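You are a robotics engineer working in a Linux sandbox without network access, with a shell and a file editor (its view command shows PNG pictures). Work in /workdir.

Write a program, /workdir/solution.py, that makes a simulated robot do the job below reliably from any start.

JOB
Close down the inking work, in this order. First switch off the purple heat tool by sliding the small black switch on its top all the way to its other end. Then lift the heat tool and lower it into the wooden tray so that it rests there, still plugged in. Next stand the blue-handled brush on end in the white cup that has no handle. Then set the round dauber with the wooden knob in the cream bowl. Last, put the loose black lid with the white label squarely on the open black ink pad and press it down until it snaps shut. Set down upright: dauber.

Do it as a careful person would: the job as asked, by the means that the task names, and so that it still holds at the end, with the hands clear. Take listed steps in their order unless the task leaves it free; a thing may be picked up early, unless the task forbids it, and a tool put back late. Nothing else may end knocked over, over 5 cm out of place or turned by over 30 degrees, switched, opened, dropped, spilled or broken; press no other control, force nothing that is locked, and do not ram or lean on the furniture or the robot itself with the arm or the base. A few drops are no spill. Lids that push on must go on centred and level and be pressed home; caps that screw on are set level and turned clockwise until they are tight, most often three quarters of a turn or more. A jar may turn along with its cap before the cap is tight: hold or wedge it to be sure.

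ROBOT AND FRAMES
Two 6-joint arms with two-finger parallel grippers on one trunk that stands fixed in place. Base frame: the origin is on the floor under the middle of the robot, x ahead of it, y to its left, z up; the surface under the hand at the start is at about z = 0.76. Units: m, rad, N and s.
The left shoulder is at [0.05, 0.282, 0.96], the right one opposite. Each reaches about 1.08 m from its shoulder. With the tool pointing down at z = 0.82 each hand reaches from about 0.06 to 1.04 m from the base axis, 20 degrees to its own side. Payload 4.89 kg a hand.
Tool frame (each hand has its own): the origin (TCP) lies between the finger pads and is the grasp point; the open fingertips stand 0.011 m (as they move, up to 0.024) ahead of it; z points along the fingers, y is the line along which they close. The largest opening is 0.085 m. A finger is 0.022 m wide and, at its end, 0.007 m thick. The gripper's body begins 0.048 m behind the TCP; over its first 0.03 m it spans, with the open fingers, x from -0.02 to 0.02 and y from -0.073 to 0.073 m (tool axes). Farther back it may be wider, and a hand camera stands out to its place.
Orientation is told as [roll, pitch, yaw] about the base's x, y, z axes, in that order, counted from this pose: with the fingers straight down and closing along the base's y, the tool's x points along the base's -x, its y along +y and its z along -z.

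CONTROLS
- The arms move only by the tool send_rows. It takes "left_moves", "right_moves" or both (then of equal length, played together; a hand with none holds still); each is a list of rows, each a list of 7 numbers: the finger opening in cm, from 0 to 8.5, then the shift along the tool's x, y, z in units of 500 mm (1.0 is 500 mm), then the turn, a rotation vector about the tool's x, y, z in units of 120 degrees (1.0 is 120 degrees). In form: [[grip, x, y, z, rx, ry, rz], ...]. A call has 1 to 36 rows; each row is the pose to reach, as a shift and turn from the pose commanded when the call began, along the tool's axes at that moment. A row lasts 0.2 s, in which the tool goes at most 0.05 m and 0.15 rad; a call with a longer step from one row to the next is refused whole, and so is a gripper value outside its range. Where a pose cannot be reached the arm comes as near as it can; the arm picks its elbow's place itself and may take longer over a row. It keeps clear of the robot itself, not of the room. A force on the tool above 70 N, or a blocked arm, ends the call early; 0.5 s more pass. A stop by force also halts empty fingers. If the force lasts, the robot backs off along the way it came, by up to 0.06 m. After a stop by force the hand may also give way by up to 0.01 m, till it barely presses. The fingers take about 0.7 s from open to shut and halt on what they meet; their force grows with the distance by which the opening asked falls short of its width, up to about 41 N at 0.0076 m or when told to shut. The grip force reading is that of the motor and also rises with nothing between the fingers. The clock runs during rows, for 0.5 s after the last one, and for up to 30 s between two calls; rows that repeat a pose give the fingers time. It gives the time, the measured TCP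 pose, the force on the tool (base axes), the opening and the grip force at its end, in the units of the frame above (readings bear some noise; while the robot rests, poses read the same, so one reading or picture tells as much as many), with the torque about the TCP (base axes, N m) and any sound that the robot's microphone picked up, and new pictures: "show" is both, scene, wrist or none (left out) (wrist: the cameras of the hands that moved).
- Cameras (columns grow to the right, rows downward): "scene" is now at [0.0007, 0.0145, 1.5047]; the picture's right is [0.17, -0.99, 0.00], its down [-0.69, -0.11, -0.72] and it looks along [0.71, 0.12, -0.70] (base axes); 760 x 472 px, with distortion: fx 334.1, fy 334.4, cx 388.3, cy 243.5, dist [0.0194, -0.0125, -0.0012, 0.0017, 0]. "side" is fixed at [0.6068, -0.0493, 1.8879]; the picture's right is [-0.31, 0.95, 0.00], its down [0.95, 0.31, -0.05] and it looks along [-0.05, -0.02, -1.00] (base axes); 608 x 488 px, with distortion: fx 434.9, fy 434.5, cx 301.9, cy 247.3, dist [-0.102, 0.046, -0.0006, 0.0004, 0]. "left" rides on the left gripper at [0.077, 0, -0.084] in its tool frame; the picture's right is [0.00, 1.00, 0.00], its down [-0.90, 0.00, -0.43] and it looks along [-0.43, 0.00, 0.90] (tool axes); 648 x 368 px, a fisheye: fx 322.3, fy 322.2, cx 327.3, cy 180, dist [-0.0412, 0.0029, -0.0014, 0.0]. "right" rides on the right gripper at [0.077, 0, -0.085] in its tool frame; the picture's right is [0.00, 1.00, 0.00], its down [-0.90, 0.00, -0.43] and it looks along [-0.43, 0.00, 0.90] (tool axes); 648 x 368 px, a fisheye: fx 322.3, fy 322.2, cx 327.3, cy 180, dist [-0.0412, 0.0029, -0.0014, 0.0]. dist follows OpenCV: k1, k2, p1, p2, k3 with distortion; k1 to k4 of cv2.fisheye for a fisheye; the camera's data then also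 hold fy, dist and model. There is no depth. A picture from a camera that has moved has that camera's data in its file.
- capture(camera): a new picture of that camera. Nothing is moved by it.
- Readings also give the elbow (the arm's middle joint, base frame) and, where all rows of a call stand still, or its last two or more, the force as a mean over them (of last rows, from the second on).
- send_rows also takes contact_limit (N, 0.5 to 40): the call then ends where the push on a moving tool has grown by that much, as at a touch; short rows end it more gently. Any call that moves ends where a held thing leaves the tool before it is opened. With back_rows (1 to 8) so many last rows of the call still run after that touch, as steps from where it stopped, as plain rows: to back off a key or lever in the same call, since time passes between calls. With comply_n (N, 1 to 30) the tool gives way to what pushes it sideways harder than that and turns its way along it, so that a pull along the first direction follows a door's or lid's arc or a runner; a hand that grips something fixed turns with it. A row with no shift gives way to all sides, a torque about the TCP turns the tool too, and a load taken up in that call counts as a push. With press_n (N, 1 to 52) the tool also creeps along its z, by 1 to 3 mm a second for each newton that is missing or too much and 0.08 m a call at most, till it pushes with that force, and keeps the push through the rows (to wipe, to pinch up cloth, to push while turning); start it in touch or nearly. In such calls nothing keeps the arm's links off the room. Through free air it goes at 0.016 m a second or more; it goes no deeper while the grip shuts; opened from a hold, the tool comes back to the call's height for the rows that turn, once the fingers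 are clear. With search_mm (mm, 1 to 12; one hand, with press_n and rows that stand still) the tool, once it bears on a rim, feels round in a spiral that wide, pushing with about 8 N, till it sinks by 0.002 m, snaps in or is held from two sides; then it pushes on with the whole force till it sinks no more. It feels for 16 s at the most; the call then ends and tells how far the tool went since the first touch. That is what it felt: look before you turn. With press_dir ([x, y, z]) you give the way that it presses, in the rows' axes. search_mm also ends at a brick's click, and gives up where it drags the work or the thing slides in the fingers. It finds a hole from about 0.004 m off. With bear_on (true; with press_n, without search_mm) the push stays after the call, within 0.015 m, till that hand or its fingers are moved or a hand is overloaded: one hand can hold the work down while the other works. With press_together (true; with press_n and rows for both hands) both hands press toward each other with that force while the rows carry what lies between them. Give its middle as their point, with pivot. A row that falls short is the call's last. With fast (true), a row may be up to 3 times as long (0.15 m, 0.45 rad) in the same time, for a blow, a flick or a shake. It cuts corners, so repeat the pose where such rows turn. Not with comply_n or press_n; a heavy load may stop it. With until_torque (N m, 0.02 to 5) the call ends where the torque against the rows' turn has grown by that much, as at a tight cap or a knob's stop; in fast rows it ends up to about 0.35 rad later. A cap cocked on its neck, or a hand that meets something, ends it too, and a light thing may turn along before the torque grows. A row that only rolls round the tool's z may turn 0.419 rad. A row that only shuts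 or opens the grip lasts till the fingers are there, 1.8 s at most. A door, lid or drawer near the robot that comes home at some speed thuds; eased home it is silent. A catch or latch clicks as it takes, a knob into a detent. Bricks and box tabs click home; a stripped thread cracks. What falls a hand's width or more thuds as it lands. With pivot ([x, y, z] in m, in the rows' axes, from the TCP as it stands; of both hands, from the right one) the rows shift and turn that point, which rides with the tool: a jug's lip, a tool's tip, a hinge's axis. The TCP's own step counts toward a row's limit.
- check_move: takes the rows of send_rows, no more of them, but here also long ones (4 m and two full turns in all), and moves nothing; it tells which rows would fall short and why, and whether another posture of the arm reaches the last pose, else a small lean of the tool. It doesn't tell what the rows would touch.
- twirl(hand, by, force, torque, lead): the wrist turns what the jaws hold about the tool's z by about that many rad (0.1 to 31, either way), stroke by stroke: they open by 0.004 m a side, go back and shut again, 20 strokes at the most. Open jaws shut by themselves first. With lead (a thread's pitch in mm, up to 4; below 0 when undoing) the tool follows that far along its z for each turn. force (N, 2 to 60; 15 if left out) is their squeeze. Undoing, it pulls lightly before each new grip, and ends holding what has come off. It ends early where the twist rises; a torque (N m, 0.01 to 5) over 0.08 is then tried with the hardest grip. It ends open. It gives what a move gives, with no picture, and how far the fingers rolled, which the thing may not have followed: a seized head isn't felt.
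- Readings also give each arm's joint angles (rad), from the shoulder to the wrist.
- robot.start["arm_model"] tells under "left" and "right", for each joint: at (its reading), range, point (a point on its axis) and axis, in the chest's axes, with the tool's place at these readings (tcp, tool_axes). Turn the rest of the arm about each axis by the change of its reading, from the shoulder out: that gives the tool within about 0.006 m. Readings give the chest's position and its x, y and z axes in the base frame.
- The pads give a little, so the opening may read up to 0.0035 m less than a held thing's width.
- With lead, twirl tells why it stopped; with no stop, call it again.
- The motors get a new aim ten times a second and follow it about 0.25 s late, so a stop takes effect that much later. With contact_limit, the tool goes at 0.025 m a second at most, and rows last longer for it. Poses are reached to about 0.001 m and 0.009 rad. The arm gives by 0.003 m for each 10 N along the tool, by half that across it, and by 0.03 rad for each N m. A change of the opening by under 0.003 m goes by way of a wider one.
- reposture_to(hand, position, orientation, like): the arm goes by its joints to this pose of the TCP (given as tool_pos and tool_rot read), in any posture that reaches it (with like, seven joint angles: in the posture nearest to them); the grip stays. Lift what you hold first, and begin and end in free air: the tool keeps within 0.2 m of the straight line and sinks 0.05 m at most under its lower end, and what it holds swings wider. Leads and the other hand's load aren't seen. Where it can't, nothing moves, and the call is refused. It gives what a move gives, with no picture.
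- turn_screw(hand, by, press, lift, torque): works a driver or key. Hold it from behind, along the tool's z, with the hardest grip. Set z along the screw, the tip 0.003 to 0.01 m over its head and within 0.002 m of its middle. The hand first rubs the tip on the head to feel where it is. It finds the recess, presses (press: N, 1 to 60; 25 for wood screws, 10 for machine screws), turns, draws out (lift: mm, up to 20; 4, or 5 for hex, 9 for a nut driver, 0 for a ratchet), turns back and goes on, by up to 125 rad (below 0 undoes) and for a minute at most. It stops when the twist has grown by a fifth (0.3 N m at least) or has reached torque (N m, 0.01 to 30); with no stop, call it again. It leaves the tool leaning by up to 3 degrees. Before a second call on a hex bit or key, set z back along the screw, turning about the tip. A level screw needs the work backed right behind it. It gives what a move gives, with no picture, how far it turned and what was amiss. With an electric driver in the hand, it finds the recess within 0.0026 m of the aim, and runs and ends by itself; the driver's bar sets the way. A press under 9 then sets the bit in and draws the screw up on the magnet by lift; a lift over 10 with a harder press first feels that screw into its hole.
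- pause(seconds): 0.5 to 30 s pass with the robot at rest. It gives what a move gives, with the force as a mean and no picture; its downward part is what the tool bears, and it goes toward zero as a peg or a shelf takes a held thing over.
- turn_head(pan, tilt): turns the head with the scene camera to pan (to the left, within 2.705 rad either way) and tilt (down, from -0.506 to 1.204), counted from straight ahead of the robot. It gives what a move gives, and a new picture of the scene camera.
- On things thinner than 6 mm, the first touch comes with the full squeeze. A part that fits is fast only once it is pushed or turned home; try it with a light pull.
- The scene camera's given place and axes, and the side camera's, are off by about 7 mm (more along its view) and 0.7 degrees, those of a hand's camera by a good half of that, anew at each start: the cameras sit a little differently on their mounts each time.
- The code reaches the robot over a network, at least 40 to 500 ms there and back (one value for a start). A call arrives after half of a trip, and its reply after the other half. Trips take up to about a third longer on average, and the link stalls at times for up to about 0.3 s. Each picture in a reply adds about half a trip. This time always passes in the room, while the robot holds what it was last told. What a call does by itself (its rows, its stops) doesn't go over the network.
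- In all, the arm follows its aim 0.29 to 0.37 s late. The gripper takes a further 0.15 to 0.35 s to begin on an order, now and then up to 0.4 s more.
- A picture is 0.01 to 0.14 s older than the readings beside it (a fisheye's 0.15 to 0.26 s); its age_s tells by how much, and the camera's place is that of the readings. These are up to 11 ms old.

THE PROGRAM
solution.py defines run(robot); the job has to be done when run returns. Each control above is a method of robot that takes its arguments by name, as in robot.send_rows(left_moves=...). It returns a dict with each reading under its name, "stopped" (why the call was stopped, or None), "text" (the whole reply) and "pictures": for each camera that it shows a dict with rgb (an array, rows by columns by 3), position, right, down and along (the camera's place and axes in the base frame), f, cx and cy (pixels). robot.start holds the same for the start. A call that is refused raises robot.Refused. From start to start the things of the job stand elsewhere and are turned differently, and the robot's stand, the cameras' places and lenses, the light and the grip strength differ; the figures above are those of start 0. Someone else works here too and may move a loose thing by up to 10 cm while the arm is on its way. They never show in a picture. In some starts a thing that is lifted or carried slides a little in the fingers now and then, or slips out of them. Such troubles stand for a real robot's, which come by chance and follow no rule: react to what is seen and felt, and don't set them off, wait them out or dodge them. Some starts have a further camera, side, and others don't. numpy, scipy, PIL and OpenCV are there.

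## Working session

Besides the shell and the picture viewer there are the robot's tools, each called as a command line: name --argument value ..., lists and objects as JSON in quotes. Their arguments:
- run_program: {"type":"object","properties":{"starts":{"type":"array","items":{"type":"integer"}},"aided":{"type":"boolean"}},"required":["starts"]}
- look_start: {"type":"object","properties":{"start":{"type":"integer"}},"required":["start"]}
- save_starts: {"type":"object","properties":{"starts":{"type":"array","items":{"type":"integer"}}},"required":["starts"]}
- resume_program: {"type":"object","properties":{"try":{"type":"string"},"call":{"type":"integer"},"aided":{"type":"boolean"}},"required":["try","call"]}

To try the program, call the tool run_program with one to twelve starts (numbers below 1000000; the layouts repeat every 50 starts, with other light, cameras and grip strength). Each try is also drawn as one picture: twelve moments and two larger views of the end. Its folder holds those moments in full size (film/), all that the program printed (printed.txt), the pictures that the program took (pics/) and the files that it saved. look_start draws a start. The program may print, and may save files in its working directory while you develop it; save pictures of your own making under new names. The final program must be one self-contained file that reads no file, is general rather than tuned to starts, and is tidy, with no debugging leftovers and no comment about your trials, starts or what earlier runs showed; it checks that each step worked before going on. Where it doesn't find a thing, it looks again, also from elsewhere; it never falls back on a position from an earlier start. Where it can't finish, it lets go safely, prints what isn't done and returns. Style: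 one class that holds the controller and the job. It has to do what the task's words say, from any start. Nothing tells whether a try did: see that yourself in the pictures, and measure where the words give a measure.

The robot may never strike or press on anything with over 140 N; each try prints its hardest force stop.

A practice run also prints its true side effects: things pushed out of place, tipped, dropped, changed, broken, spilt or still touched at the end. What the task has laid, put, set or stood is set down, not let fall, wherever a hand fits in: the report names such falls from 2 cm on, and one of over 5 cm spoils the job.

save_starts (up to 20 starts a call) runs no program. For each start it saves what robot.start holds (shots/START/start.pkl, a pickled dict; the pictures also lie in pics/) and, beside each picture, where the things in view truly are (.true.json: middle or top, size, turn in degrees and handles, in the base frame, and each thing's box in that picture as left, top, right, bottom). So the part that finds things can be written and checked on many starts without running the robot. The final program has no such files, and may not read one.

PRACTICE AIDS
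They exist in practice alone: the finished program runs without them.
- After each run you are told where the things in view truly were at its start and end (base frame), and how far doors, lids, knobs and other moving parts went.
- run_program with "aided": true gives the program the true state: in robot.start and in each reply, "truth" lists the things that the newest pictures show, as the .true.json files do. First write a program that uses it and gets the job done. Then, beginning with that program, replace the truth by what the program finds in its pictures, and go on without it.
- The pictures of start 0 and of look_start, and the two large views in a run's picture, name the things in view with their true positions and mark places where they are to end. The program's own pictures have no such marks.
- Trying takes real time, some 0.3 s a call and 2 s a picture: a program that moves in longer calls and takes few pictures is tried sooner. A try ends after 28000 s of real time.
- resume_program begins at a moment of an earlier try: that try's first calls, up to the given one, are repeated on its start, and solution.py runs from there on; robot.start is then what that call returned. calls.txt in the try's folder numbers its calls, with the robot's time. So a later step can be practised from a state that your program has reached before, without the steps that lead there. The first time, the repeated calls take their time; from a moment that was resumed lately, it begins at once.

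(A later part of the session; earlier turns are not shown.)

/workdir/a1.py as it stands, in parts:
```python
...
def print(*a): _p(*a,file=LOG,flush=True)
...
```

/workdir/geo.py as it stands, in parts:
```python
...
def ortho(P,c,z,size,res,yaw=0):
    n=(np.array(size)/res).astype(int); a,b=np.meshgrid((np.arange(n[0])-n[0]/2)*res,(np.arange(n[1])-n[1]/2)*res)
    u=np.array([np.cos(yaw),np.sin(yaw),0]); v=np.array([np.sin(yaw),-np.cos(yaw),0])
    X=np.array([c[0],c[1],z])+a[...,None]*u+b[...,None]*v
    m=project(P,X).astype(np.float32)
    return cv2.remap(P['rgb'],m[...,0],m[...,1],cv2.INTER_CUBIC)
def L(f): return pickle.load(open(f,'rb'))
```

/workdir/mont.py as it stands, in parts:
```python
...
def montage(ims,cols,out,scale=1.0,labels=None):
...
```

```bash
cd /workdir && ls && cat a1.py
```

```text
a1.py
base.py
e1.py
e2.py
e3.py
e4.py
e5.py
geo.py
mont.py
pics
pk.py
runs
shots
solution.py
start0
summ.py
v
import numpy as np, cv2, pickle
from scipy.spatial.transform import Rotation
TABLE=0.76; UP=np.array([0,0,1.]); DOWN=np.diag([-1.,1,-1])
def turn(seq,a): return Rotation.from_euler(seq,a).as_matrix()
def wrap(a,p=2*np.pi): return (a+p/2)%p-p/2
def heading(a): return np.array([np.cos(a),np.sin(a),0.])
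def down(yaw,pitch=0.): return turn('ZY',[yaw,pitch])@DOWN
NAMES=dict(tool='heat tool',switch='heat tool switch',tray='tray for finished cards',brush='wash brush',cup='rinsing cup',dauber='ink dauber',bowl='dye bowl',pad='black ink pad',lid='ink pad lid')
class Lost(Exception): pass
LOG=open('log.txt','w')
_p=print
def print(*a): _p(*a,file=LOG,flush=True)
class J:
    def __init__(s,robot):
        s.robot=robot; s.now=robot.start; s.truth={}; s.take(s.now); s.n=0; s.grip={'left':0.085,'right':0.085}
        s.exp={}
    def take(s,o):
        if 'left_tool_pos' in o: s.now=o
        for th in o.get('truth') or []:
            old=s.truth.get(th['name'])
            if old and th['name']!='heat tool cord' and th['name']!='heat tool switch' and th['name']!=NAMES.get(getattr(s,'held',None)) and np.linalg.norm(np.subtract(old['centre'],th['centre']))>0.004: print('  MOVED',th['name'],old['centre'],old.get('yaw'),'->',th['centre'],th.get('yaw'),th.get('tilt'),'t',o.get('t'),'after',s.tag)
            s.truth[th['name']]=th
        for l in o['text'].split('\n'):
            if 'heard' in l: print('  ',l)
        return o
    def pose(s,h): return np.array(s.now[h+'_tool_pos']),turn('xyz',s.now[h+'_tool_rot'])@DOWN
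    def wrist(s,h,p,R):
        side=1 if h=='right' else -1
        w=p-0.242*R[:,2]-[0.06,-0.42*side,0.96]; r=np.hypot(*w[:2])
        al=np.arctan2(w[1],w[0])-np.arcsin(side*0.134/max(r,0.14))
        a,b,c=Rotation.from_matrix(turn('z',-al)@R@DOWN).as_euler('YXZ')
        reach=np.hypot(np.sqrt(max(r*r-0.134**2,0))-0.1*np.cos(a),w[2]+0.1*np.sin(a))
        return np.array([al,a,b,c]),reach
    def ok(s,h,p,R):
        q,r=s.wrist(h,p,R); return 0.22<r<0.8 and abs(q[3])<2.85 and abs(q[2])<1.1 and -1.3<q[1]<0.7
    def send(s,h,poses,**kw):
        p,R=s.pose(h)
        rows=[[float(x) for x in (s.grip[h]*100,*(R.T@(a-p)/0.5),*(Rotation.from_matrix(R.T@b).as_rotvec()/(2*np.pi/3)))] for a,b in poses]
        o=s.take(s.robot.send_rows(**{h+'_moves':rows},**kw))
        if o['stopped'] and 'as much as was asked' not in o['stopped']:
            print('  STOP',s.tag,o['t'],o['stopped'][:200],s.pose(h)[0],o[h+'_gripper_width'])
            if s.held: raise Lost()
        return o
    def move(s,h,p,R=None,grip=None,step=0.04,hold=0,**kw):
        if grip is not None: s.grip[h]=grip
        p=np.array(p,float)
        if R is None: R=s.pose(h)[1]
        while True:
            p0,R0=s.pose(h); q0,q1=s.wrist(h,p0,R0)[0],s.wrist(h,p,R)[0]
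            d=q1-q0
            n=max(1,int(np.ceil(max(np.linalg.norm(p-p0)/step,np.linalg.norm([d[1],d[2],abs(d[3]+d[0])+0.5*abs(d[0])])/0.11))))
            W=[(p0+(p-p0)*k/n,turn('z',(q0+d*k/n)[0])@turn('YXZ',(q0+d*k/n)[1:])@DOWN) for k in range(1,n+1)]+[(p,R)]*hold
            o=s.send(h,W[:36],**kw)
            if o['stopped'] or n<=36:
                if not o['stopped'] and np.linalg.norm(s.pose(h)[0]-p)>0.006: print('  SHORT',s.tag,p,s.pose(h)[0])
                return o
    def settle(s,h,p,R):
        for i in range(4):
            s.move(h,p,R)
            if np.linalg.norm(s.pose(h)[0]-p)<0.0007: break
    def shift(s,h,d,**kw): return s.move(h,s.pose(h)[0]+d,**kw)
    def jaws(s,h,w): return s.shift(h,np.zeros(3),grip=w)
    def travel(s,h,p,R,z=0.98,**kw):
        p0=s.pose(h)[0]
        if p0[2]<z-0.005: s.move(h,[*p0[:2],z])
        if p[2]<z-0.005: s.move(h,[*p[:2],z],R,**kw); s.move(h,p,R,hold=2)
        else: s.move(h,p,R,hold=2,**kw)
    def look(s,h,tag):
        s.tag=tag
        P=dict(s.take(s.robot.capture(camera=h))['pictures'][h]); P.update(tool=s.pose(h),truth=dict(s.truth),hand=h,tag=tag,width=s.now[h+'_gripper_width'])
        pickle.dump(P,open(f'{s.n:02d}_{tag}.pkl','wb')); s.n+=1
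        if s.held:
            t=s.truth[NAMES[s.held]]; p,R=s.pose(h); print('  held',tag,(R.T@(t['centre']-p)*1000).round(1),t['yaw'],t['tilt'],P['width'])
    def T(s,n): t=s.truth[NAMES[n]]; return np.array(t['centre']),np.radians(t.get('yaw',0))
    def view(s,h,n,yaw,height,tag,off=(0,0),z=0.98):
        c,_=s.T(n); R=down(yaw); p=c+UP*height+R@[*off,0]
        s.travel(h,p,R,z); s.look(h,tag)
    def best(s,h,p,yaws):
        c=[y for y in yaws if s.ok(h,p,down(y))] or yaws
        return min(c,key=lambda y:abs(s.wrist(h,p,down(y))[0][3]))
    def survey(s):
        for h,sg in(('right',-1),('left',1)):
            c=np.array([0.64,sg*0.2,TABLE])
            for k,(yaw,pitch,dist) in enumerate(((0,0,0.42),(-1.6*sg,0.2,0.36),(0,-0.4,0.36),(1.6*sg,0,0.36))):
                R=down(yaw,pitch); p=c-R@([0.077,0,-0.084]+dist*np.array([-0.43,0,0.9]))
                if k==0 and h=='right': s.move('left',[0.36,0.52,1.08],down(0))
                s.move(h,p,R,hold=2); s.look(h,f'survey{k}')
            if h=='right': s.move('right',[0.36,-0.45,1.08],down(0))
        s.move('left',[0.36,0.52,1.08],down(0))
    def tool(s):
        h='right'; c,yaw=s.T('tool'); t,ty=s.T('tray')
        final=min([ty+k*np.pi+d for k in(0,1) for d in(-0.42,0.42)],key=lambda a:abs(wrap(a+np.radians(75))))
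        rot=wrap(final-yaw)
        opts=[]
        for g in(yaw,yaw+np.pi):
            q0=s.wrist(h,c,down(g))[0]; q1=s.wrist(h,t,down(g+rot))[0]
            if abs(q0[3])<2.85 and abs(q1[3])<2.85 and abs(q1[0]+q1[3]-q0[0]-q0[3]-rot)<0.1: opts.append(g)
        g=min(opts,key=np.sin) if opts else s.best(h,c,[yaw,yaw+np.pi]); print('tool',np.degrees([yaw,final,rot,wrap(g)]).round(),len(opts))
        R=down(g); s.view(h,'tool',g,0.14,'tool'); s.view(h,'tool',g,0.09,'tool_near',z=0)
        sw,_=s.T('switch'); u=heading(yaw); p=sw+UP*0.038
        s.jaws(h,0); s.move(h,p,R); s.shift(h,-UP*0.015,contact_limit=3,step=0.002); s.shift(h,-UP*0.0025)
        s.shift(h,u*0.017,step=0.002); s.shift(h,UP*0.03); s.grip[h]=0.085
        s.view(h,'tool',g,0.09,'tool_off',z=0); print('switch',s.truth['heat tool switch']['now'])
        c,yaw=s.T('tool'); u=heading(yaw); p=c+u*0.012+UP*0.004
        s.move(h,p,R,grip=0.075,contact_limit=8); s.jaws(h,0); s.held='tool'; s.look(h,'tool_grip')
        s.shift(h,UP*0.1,step=0.02); s.look(h,'tool_lift')
        t,ty=s.T('tray'); R2=down(g+rot); p2=t+heading(final)*(0.012-0.006); p2[2]=p[2]+0.1
        s.move(h,p2,R2,step=0.02,hold=2); s.look(h,'tool_over')
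        t,ty=s.T('tray'); p2=t+heading(final)*(0.012-0.006); p2[2]=p[2]+0.03
        s.move(h,p2,R2,step=0.02); s.look(h,'tool_low'); s.shift(h,-UP*0.035,contact_limit=4,step=0.002); print('down',s.pose(h)[0][2]-p[2])
        s.held=None; s.jaws(h,0.07); s.shift(h,UP*0.14,hold=2); s.look(h,'tool_done'); print(s.truth['heat tool'])
        s.look('scene','scene_tool') if False else None
        s.travel(h,np.array([0.36,-0.45,1.08]),down(0),grip=0.085)
    def brush(s):
        h='left'; c,yaw=s.T('brush')
        s.view(h,'brush',s.best(h,c,[yaw+np.pi/2,yaw-np.pi/2]),0.15,'brush')
        c,yaw=s.T('brush'); th=np.radians(25); k,_=s.T('cup')
        opts=[]
        for sign in(-1,1):
            a=sign*heading(yaw); R=down(np.arctan2(-a[1],-a[0]),th); g=c-a*0.025; g[2]=0.7625+0.024*np.cos(th)+0.011*np.sin(th); p=g-a*0.018*np.sin(th)
            if s.ok(h,p,R): opts.append((min(np.linalg.norm((p-a*0.02-k)[:2]),0.12)-0.001*sign,sign,a,R,p))
        _,sign,a,R,p=max(opts,key=lambda o:o[0]); print('brush',sign,_)
        s.travel(h,p+UP*0.1,R,grip=0.028); s.look(h,'brush_above'); s.move(h,p+UP*0.01,R,contact_limit=6); s.settle(h,p,R); s.look(h,'brush_at')
        s.jaws(h,0); s.held='brush'; pm,Rm=s.pose(h); tip=Rm.T@(c+a*0.0875-pm); s.look(h,'brush_grip')
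        s.shift(h,UP*0.13,step=0.025); s.look(h,'brush_lift')
        lid,_=s.T('lid'); k,_=s.T('cup')
        best=None
        for g in np.radians(np.arange(-180,180,15)):
            R2=down(g,th-np.pi/2+np.radians(17)); p2=np.array([*k[:2],0.765])-R2@tip
            if s.ok(h,p2,R2) and s.ok(h,p2+UP*0.1,R2):
                sc=min(min(np.linalg.norm((k+heading(g)*0.08-s.T(n)[0])[:2]) for n in('lid','pad','bowl')),0.16)-0.01*abs(s.wrist(h,p2,R2)[0][3])
                if best is None or sc>best[0]: best=(sc,g,R2,p2)
        _,g,R2,p2=best; print('lean',np.degrees(g),_)
        R1=down(g,-0.15); s.move(h,np.array([*k[:2],0.87])-R1@tip,R1,step=0.025,hold=2); s.look(h,'brush_over')
        k,_=s.T('cup'); p2=np.array([*k[:2],0.765])-R2@tip
        s.move(h,p2+UP*0.1,R2,hold=2); s.look(h,'brush_up')
        s.move(h,p2+UP*0.04,R2,hold=1,step=0.015); s.look(h,'brush_in'); s.move(h,p2+UP*0.008,R2)
        s.shift(h,-UP*0.014,contact_limit=1.5,step=0.002); print('down',s.pose(h)[0][2]-p2[2]); s.held=None
        s.jaws(h,0.03); s.shift(h,-R2[:,2]*0.07,hold=3); s.look(h,'brush_free'); print(s.truth['wash brush']['tilt'])
        s.shift(h,UP*0.06); s.view(h,'cup',g,0.2,'brush_done',z=1.0); print(s.truth['wash brush']['tilt'])
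    def dauber(s):
        h='left'; s.grip[h]=0.085; s.view(h,'dauber',0,0.12,'dauber'); c,_=s.T('dauber'); R=down(0)
        s.move(h,c+UP*0.06,R,grip=0.055,hold=2); s.look(h,'dauber_near'); c,_=s.T('dauber')
        s.move(h,c+UP*0.06,R); s.move(h,[*c[:2],0.81],R,contact_limit=5); s.jaws(h,0); s.held='dauber'; s.look(h,'dauber_grip')
        s.shift(h,UP*0.16,step=0.025); s.look(h,'dauber_lift')
        w,_=s.T('bowl'); s.move(h,[w[0]+0.03,w[1],0.97],R,step=0.025); s.move(h,[w[0]+0.05,w[1],0.9],R,hold=2); s.look(h,'dauber_over'); w,_=s.T('bowl')
        s.move(h,[*w[:2],0.86],R,hold=2); s.look(h,'dauber_low'); s.move(h,[*w[:2],0.81],R); s.shift(h,-UP*0.02,contact_limit=2,step=0.002); print('down',s.pose(h)[0][2]); s.held=None
        s.jaws(h,0.043); s.shift(h,UP*0.11,hold=2); s.look(h,'dauber_done'); print(s.truth['ink dauber']['tilt'])
    def lid(s):
        h='left'; s.grip[h]=0.085; q,qy=s.T('pad'); l,ly=s.T('lid')
        g=wrap(qy,np.pi)
        s.view(h,'pad',g+np.pi/2,0.1,'pad_a',off=(-0.035,0)); s.view(h,'pad',g,0.1,'pad_b',off=(-0.035,0),z=0)
        gl=g+wrap(ly-g,np.pi)
        s.view(h,'lid',gl,0.12,'lid',z=0.95); l,ly=s.T('lid'); gl=g+wrap(ly-g,np.pi); R=down(gl)
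        s.move(h,l+UP*0.05,R,grip=0.08,hold=2); s.look(h,'lid_near')
        s.move(h,[*l[:2],0.785],R,contact_limit=5); s.settle(h,np.array([*l[:2],0.781]),R); s.jaws(h,0); s.held='lid'; s.look(h,'lid_grip')
        s.shift(h,UP*0.15,step=0.025,hold=2); s.look(h,'lid_lift')
        s.view(h,'pad',g,0.12,'pad_d',off=(-0.01,-0.11),z=0.93); s.view(h,'pad',g,0.07,'pad_c',off=(-0.01,-0.1),z=0)
        s.view(h,'pad',g+np.pi/2,0.14,'pad_e',off=(-0.05,0),z=0)
        q,qy=s.T('pad'); g=g+wrap(qy-g,np.pi); R=down(g); s.move(h,[*q[:2],0.83],R,hold=2); s.look(h,'lid_over')
        q,qy=s.T('pad'); off=s.T('lid')[0]-s.pose(h)[0]; p=q-off; p[2]=0.789-off[2]
        s.settle(h,p,R); s.shift(h,-UP*0.015,contact_limit=4,step=0.001); print('down',s.pose(h)[0][2]+off[2])
        o=s.send(h,[s.pose(h)]*8,press_n=18); print('pressed',s.pose(h)[0][2]+off[2],o[h+'_wrist_force'],o['stopped']); s.held=None
        s.shift(h,UP*0.008); s.jaws(h,0.082); s.shift(h,UP*0.08,hold=2); s.look(h,'lid_done'); print(s.truth['ink pad lid'])
        s.shift(h,UP*0.1)
def run(robot):
    J.tag=''; J.held=None
    j=J(robot); j.survey()
    for f in(j.tool,j.brush,j.dauber,j.lid):
        try: f()
        except Lost:
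            h='right' if f==j.tool else 'left'; n=j.held; j.held=None
            j.shift(h,np.zeros(3),hold=8); j.look(h,'lost'); print('LOST',n,j.truth[NAMES[n]])
            j.travel(h,np.array([0.36,-0.45 if h=='right' else 0.5,1.08]),down(0),grip=0.085)
```

```bash
cd /workdir && cat geo.py pk.py mont.py summ.py; ls runs; ls runs/009_start2
```

```text
import numpy as np,cv2,pickle
def axes(P): return np.array([P['right'],P['down'],P['along']],float)
def K(P): return np.array([[P['f'],0,P['cx']],[0,P['fy'],P['cy']],[0,0,1.]])
def rays(P,uv):
    uv=np.array(uv,float).reshape(-1,1,2)
    n=(cv2.fisheye.undistortPoints(uv,K(P),np.array(P['dist'])) if P['model']=='fisheye' else cv2.undistortPoints(uv,K(P),np.array(P['dist']))).reshape(-1,2)
    d=np.c_[n,np.ones(len(n))]@axes(P); return d/np.linalg.norm(d,axis=1,keepdims=True)
def project(P,X):
    X=np.asarray(X,float); c=(X-P['position'])@axes(P).T
    x,y,z=c[...,0],c[...,1],c[...,2]; k=P['dist']
    if P['model']=='fisheye':
        r=np.hypot(x,y)+1e-12; t=np.arctan2(r,z); t2=t*t
        s=t*(1+t2*(k[0]+t2*(k[1]+t2*(k[2]+t2*k[3]))))/r; a,b=x*s,y*s
    else:
        x,y=x/z,y/z; r2=x*x+y*y; s=1+r2*(k[0]+r2*(k[1]+r2*k[4]))
        a=x*s+2*k[2]*x*y+k[3]*(r2+2*x*x); b=y*s+k[2]*(r2+2*y*y)+2*k[3]*x*y
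    return np.stack([P['f']*a+P['cx'],P['fy']*b+P['cy']],-1)
def onplane(P,uv,z):
    d=rays(P,uv); return P['position']+d*((z-P['position'][2])/d[:,2:3])
def tri(obs):
    A=np.zeros((3,3));b=np.zeros(3)
    for P,uv in obs:
        d=rays(P,uv)[0]; M=np.eye(3)-np.outer(d,d); A+=M; b+=M@P['position']
    return np.linalg.solve(A,b)
def ortho(P,c,z,size,res,yaw=0):
    n=(np.array(size)/res).astype(int); a,b=np.meshgrid((np.arange(n[0])-n[0]/2)*res,(np.arange(n[1])-n[1]/2)*res)
    u=np.array([np.cos(yaw),np.sin(yaw),0]); v=np.array([np.sin(yaw),-np.cos(yaw),0])
    X=np.array([c[0],c[1],z])+a[...,None]*u+b[...,None]*v
    m=project(P,X).astype(np.float32)
    return cv2.remap(P['rgb'],m[...,0],m[...,1],cv2.INTER_CUBIC)
def L(f): return pickle.load(open(f,'rb'))
import sys,pickle,cv2
from mont import montage
out=sys.argv[1]; cols=int(sys.argv[2]); sc=float(sys.argv[3]); fs=sys.argv[4:]
montage([pickle.load(open(f,'rb'))['rgb'][...,::-1].copy() for f in fs],cols,out,sc,[f[-32:] for f in fs])
import cv2,sys,numpy as np
def montage(ims,cols,out,scale=1.0,labels=None):
    h=max(i.shape[0] for i in ims); w=max(i.shape[1] for i in ims)
    rows=(len(ims)+cols-1)//cols
    M=np.zeros((rows*h,cols*w,3),np.uint8)
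    for k,i in enumerate(ims):
        i=i.copy()
        if labels: cv2.putText(i,str(labels[k]),(4,16),0,0.55,(0,255,255),1,cv2.LINE_AA)
        r,c=divmod(k,cols); M[r*h:r*h+i.shape[0],c*w:c*w+i.shape[1]]=i
    if scale!=1: M=cv2.resize(M,None,fx=scale,fy=scale,interpolation=cv2.INTER_AREA if scale<1 else cv2.INTER_CUBIC)
    cv2.imwrite(out,M)
if __name__=='__main__':
    out=sys.argv[1]; cols=int(sys.argv[2]); sc=float(sys.argv[3]); fs=sys.argv[4:]
    montage([cv2.imread(f) for f in fs],cols,out,sc,[f[-32:] for f in fs])
import json,glob,pickle,sys
names=["heat tool","heat tool switch","tray for finished cards","wash brush","rinsing cup","ink dauber","dye bowl","black ink pad","ink pad lid"]
import os
S=sorted(int(d) for d in os.listdir('shots'))
T={}
for s in S:
    t={}
    for f in glob.glob(f'shots/{s}/pics/*.true.json'):
        for th in json.load(open(f))['things']: t[th['name']]=th
    T[s]=t
for n in names:
    print(n)
    for s in S:
        th=T[s].get(n)
        if th: print('  ',s,{k:v for k,v in th.items() if k not in('name','box')})
        else: print('  ',s,None)
print(sorted(set(n for s in S for n in T[s])))
003_start0
004_start0
005_start0
006_start0
007_start0
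007_start16
008_start1
008_start7
009_start10
009_start11
009_start12
009_start2
009_start3
009_start4
009_start5
009_start6
009_start8
009_start9
00_survey0.pkl
01_survey1.pkl
02_survey2.pkl
03_survey3.pkl
04_survey0.pkl
05_survey1.pkl
06_survey2.pkl
07_survey3.pkl
08_tool.pkl
09_tool_near.pkl
10_tool_off.pkl
11_tool_grip.pkl
12_tool_lift.pkl
13_tool_over.pkl
14_tool_low.pkl
15_tool_done.pkl
16_brush.pkl
17_brush_above.pkl
18_brush_at.pkl
19_brush_grip.pkl
20_brush_lift.pkl
21_brush_over.pkl
22_brush_up.pkl
23_brush_in.pkl
24_brush_free.pkl
25_brush_done.pkl
26_dauber.pkl
27_dauber_near.pkl
28_dauber_grip.pkl
29_dauber_lift.pkl
30_dauber_over.pkl
31_dauber_low.pkl
32_dauber_done.pkl
33_pad_a.pkl
34_pad_b.pkl
35_lid.pkl
36_lid_near.pkl
37_lid_grip.pkl
38_lid_lift.pkl
39_pad_d.pkl
40_pad_c.pkl
41_pad_e.pkl
42_lid_over.pkl
43_lid_done.pkl
calls.txt
film
film.png
log.txt
pics
printed.txt
solution.py
```

View /workdir/runs/009_start2/film.png

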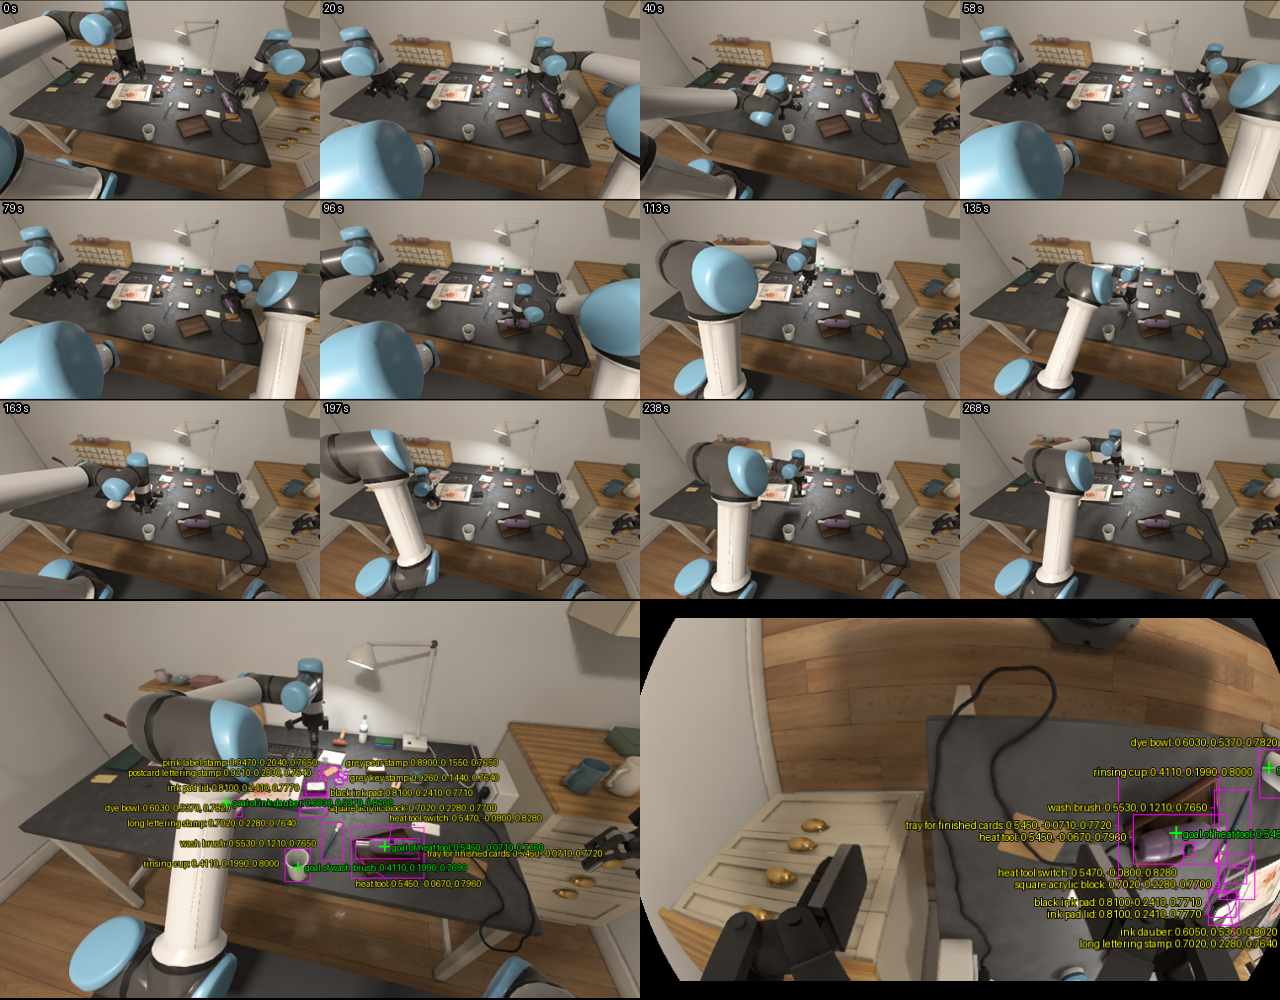

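```bash
cd /workdir && cat runs/009_start2/log.txt | head -30; ls runs/009_start2/film runs/009_start2/pics | head -40; python3 pk.py v/a.png 3 0.9 runs/009_start2/{00,02,08,11,12,13,14,15}_*.pkl
```

```text
tool [ 11. -85. -96.  11.] 1
   heard: click
switch -0.0
  held tool_grip [11.9 -0.5  5.3] 11.0 0 0.0504
  MOVED kraft backing card [0.685, -0.35, 0.76] -86.0 -> [0.692, -0.346, 0.76] -84.0 0 t 83.7 after tool_grip
  held tool_lift [12.2 -0.   5.8] 11.0 0 0.0504
  MOVED kraft backing card [0.692, -0.346, 0.76] -84.0 -> [0.556, -0.341, 0.76] -110.0 0 t 89.7 after tool_lift
  held tool_over [11.6 -0.1  5.4] -85.0 0 0.0504
  held tool_low [11.2  0.1  5.2] -85.0 0 0.0504
down 0.011299999999999977
{'name': 'heat tool', 'centre': [0.545, -0.067, 0.796], 'size': [0.204, 0.052, 0.056], 'yaw': -83.0, 'tilt': 0, 'foot_top_z': [0.767, 0.824]}
brush 1 0.119
  MOVED wash brush [0.649, 0.126, 0.765] 172.0 -> [0.553, 0.121, 0.765] 169.0 9 t 127.8 after brush_above
  held brush_grip [105.  -17.8  75.6] 169.0 9 0.0001
  held brush_lift [ 49.4 -17.1 192.4] 169.0 9 0.0001
lean 29.999999999999996 0.15045321451377808
  held brush_over [  32.2 -137.5  190.4] 169.0 9 0.0001
  held brush_up [ 116.2 -138.4  200.3] 169.0 9 0.0001
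  held brush_in [  73.5 -140.   161.8] 169.0 9 0.0001
down -0.006341386940770799
9
9
  held dauber_grip [-1.1  0.1 -4.7] -90.0 0 0.0339
  held dauber_lift [-0.1 -0.  -4.4] -90.0 0 0.0339
  held dauber_over [-0.6 -0.4 -4.8] -90.0 0 0.0339
  held dauber_low [-0.8 -0.4 -4.3] -90.0 0 0.0339
down 0.7978
0
  SHORT pad_b [0.72 0.01 0.95] [0.718  0.0159 0.9499]
  held lid_grip [ 0.1  0.5 14.1] -90.0 0 0.0687
runs/009_start2/film:
00_0s.png
01_20s.png
02_40s.png
03_58s.png
04_79s.png
05_96s.png
06_113s.png
07_135s.png
08_163s.png
09_197s.png
10_238s.png
11_268s.png

runs/009_start2/pics:
000_left.json
000_left.png
000_right.json
000_right.png
000_scene.json
000_scene.png
000_side.json
000_side.png
003_right.json
003_right.png
006_right.json
006_right.png
009_right.json
009_right.png
012_right.json
012_right.png
016_left.json
016_left.png
019_left.json
019_left.png
022_left.json
022_left.png
025_left.json
025_left.png
031_right.json
```

View /workdir/v/a.png

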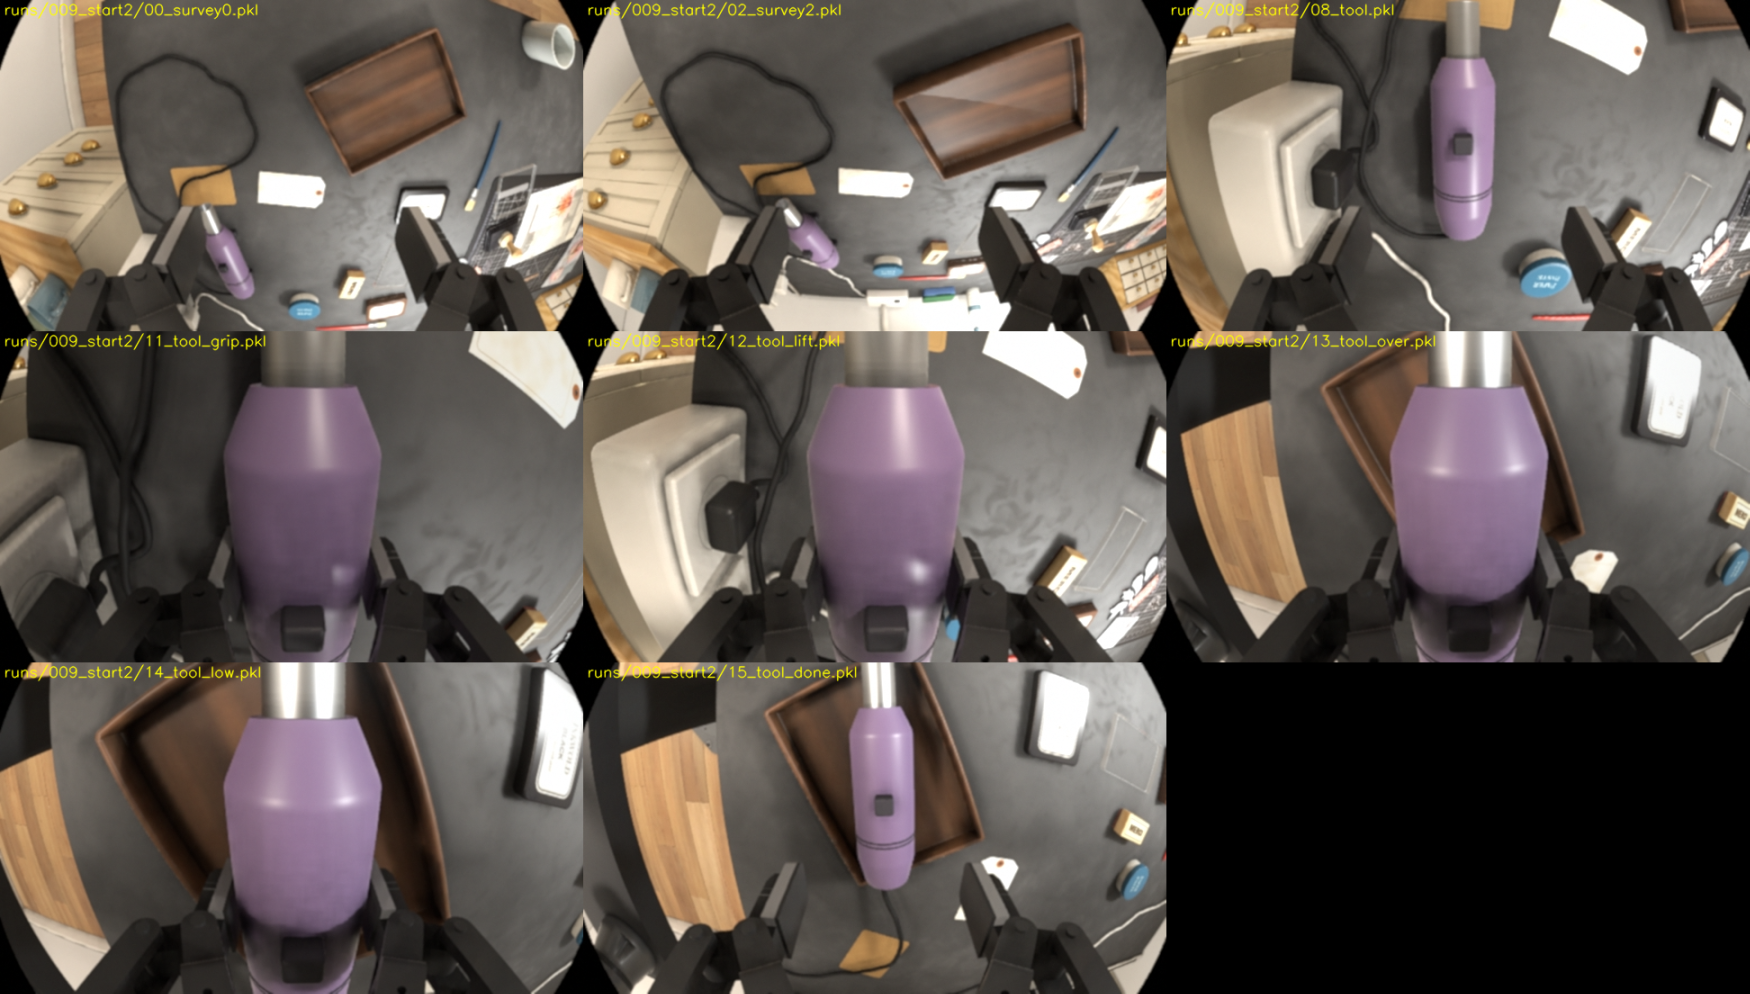

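```bash
cd /workdir && python3 -c "
from geo import *
P=L('runs/009_start2/00_survey0.pkl')
print(P['truth']['heat tool cord']); print(P['truth']['kraft backing card']); print(list(P['truth']))
import glob
from mont import montage
ims=[];lab=[]
for s in range(30):
    st=pickle.load(open(f'shots/{s}/start.pkl','rb'))
    pics=st['pictures']
    c='side' if 'side' in pics else 'scene'
    o=ortho(pics[c],(0.68,-0.25),0.76,(0.6,0.75),0.0022,yaw=-np.pi/2)
    o=np.clip(255*(o/255.)**0.6,0,255).astype(np.uint8)
    ims.append(o[...,::-1].copy()); lab.append(f'{s} {c}')
montage(ims,6,'v/a.png',1.0,lab)
"
```

```text
{'name': 'heat tool cord', 'centre': [0.695, -0.389, 0.768], 'corners': [[0.93, -0.308, 0.77], [0.537, -0.279, 0.763], [0.501, -0.454, 0.763], [0.911, -0.384, 0.781]], 'top_z': 0.805}
{'name': 'kraft backing card', 'centre': [0.685, -0.35, 0.76], 'size': [0.1, 0.07, 0.0], 'yaw': -86.0, 'tilt': 0, 'foot_top_z': [0.76, 0.76]}
['heat tool switch', 'heat tool', 'tray for finished cards', 'wash brush', 'rinsing cup', 'ink dauber', 'dye bowl', 'black ink pad', 'kraft backing card', 'white tag', 'heat tool cord', 'heat tool plug', 'ink pad lid', 'square acrylic block', 'task lamp plug', 'long lettering stamp']
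```

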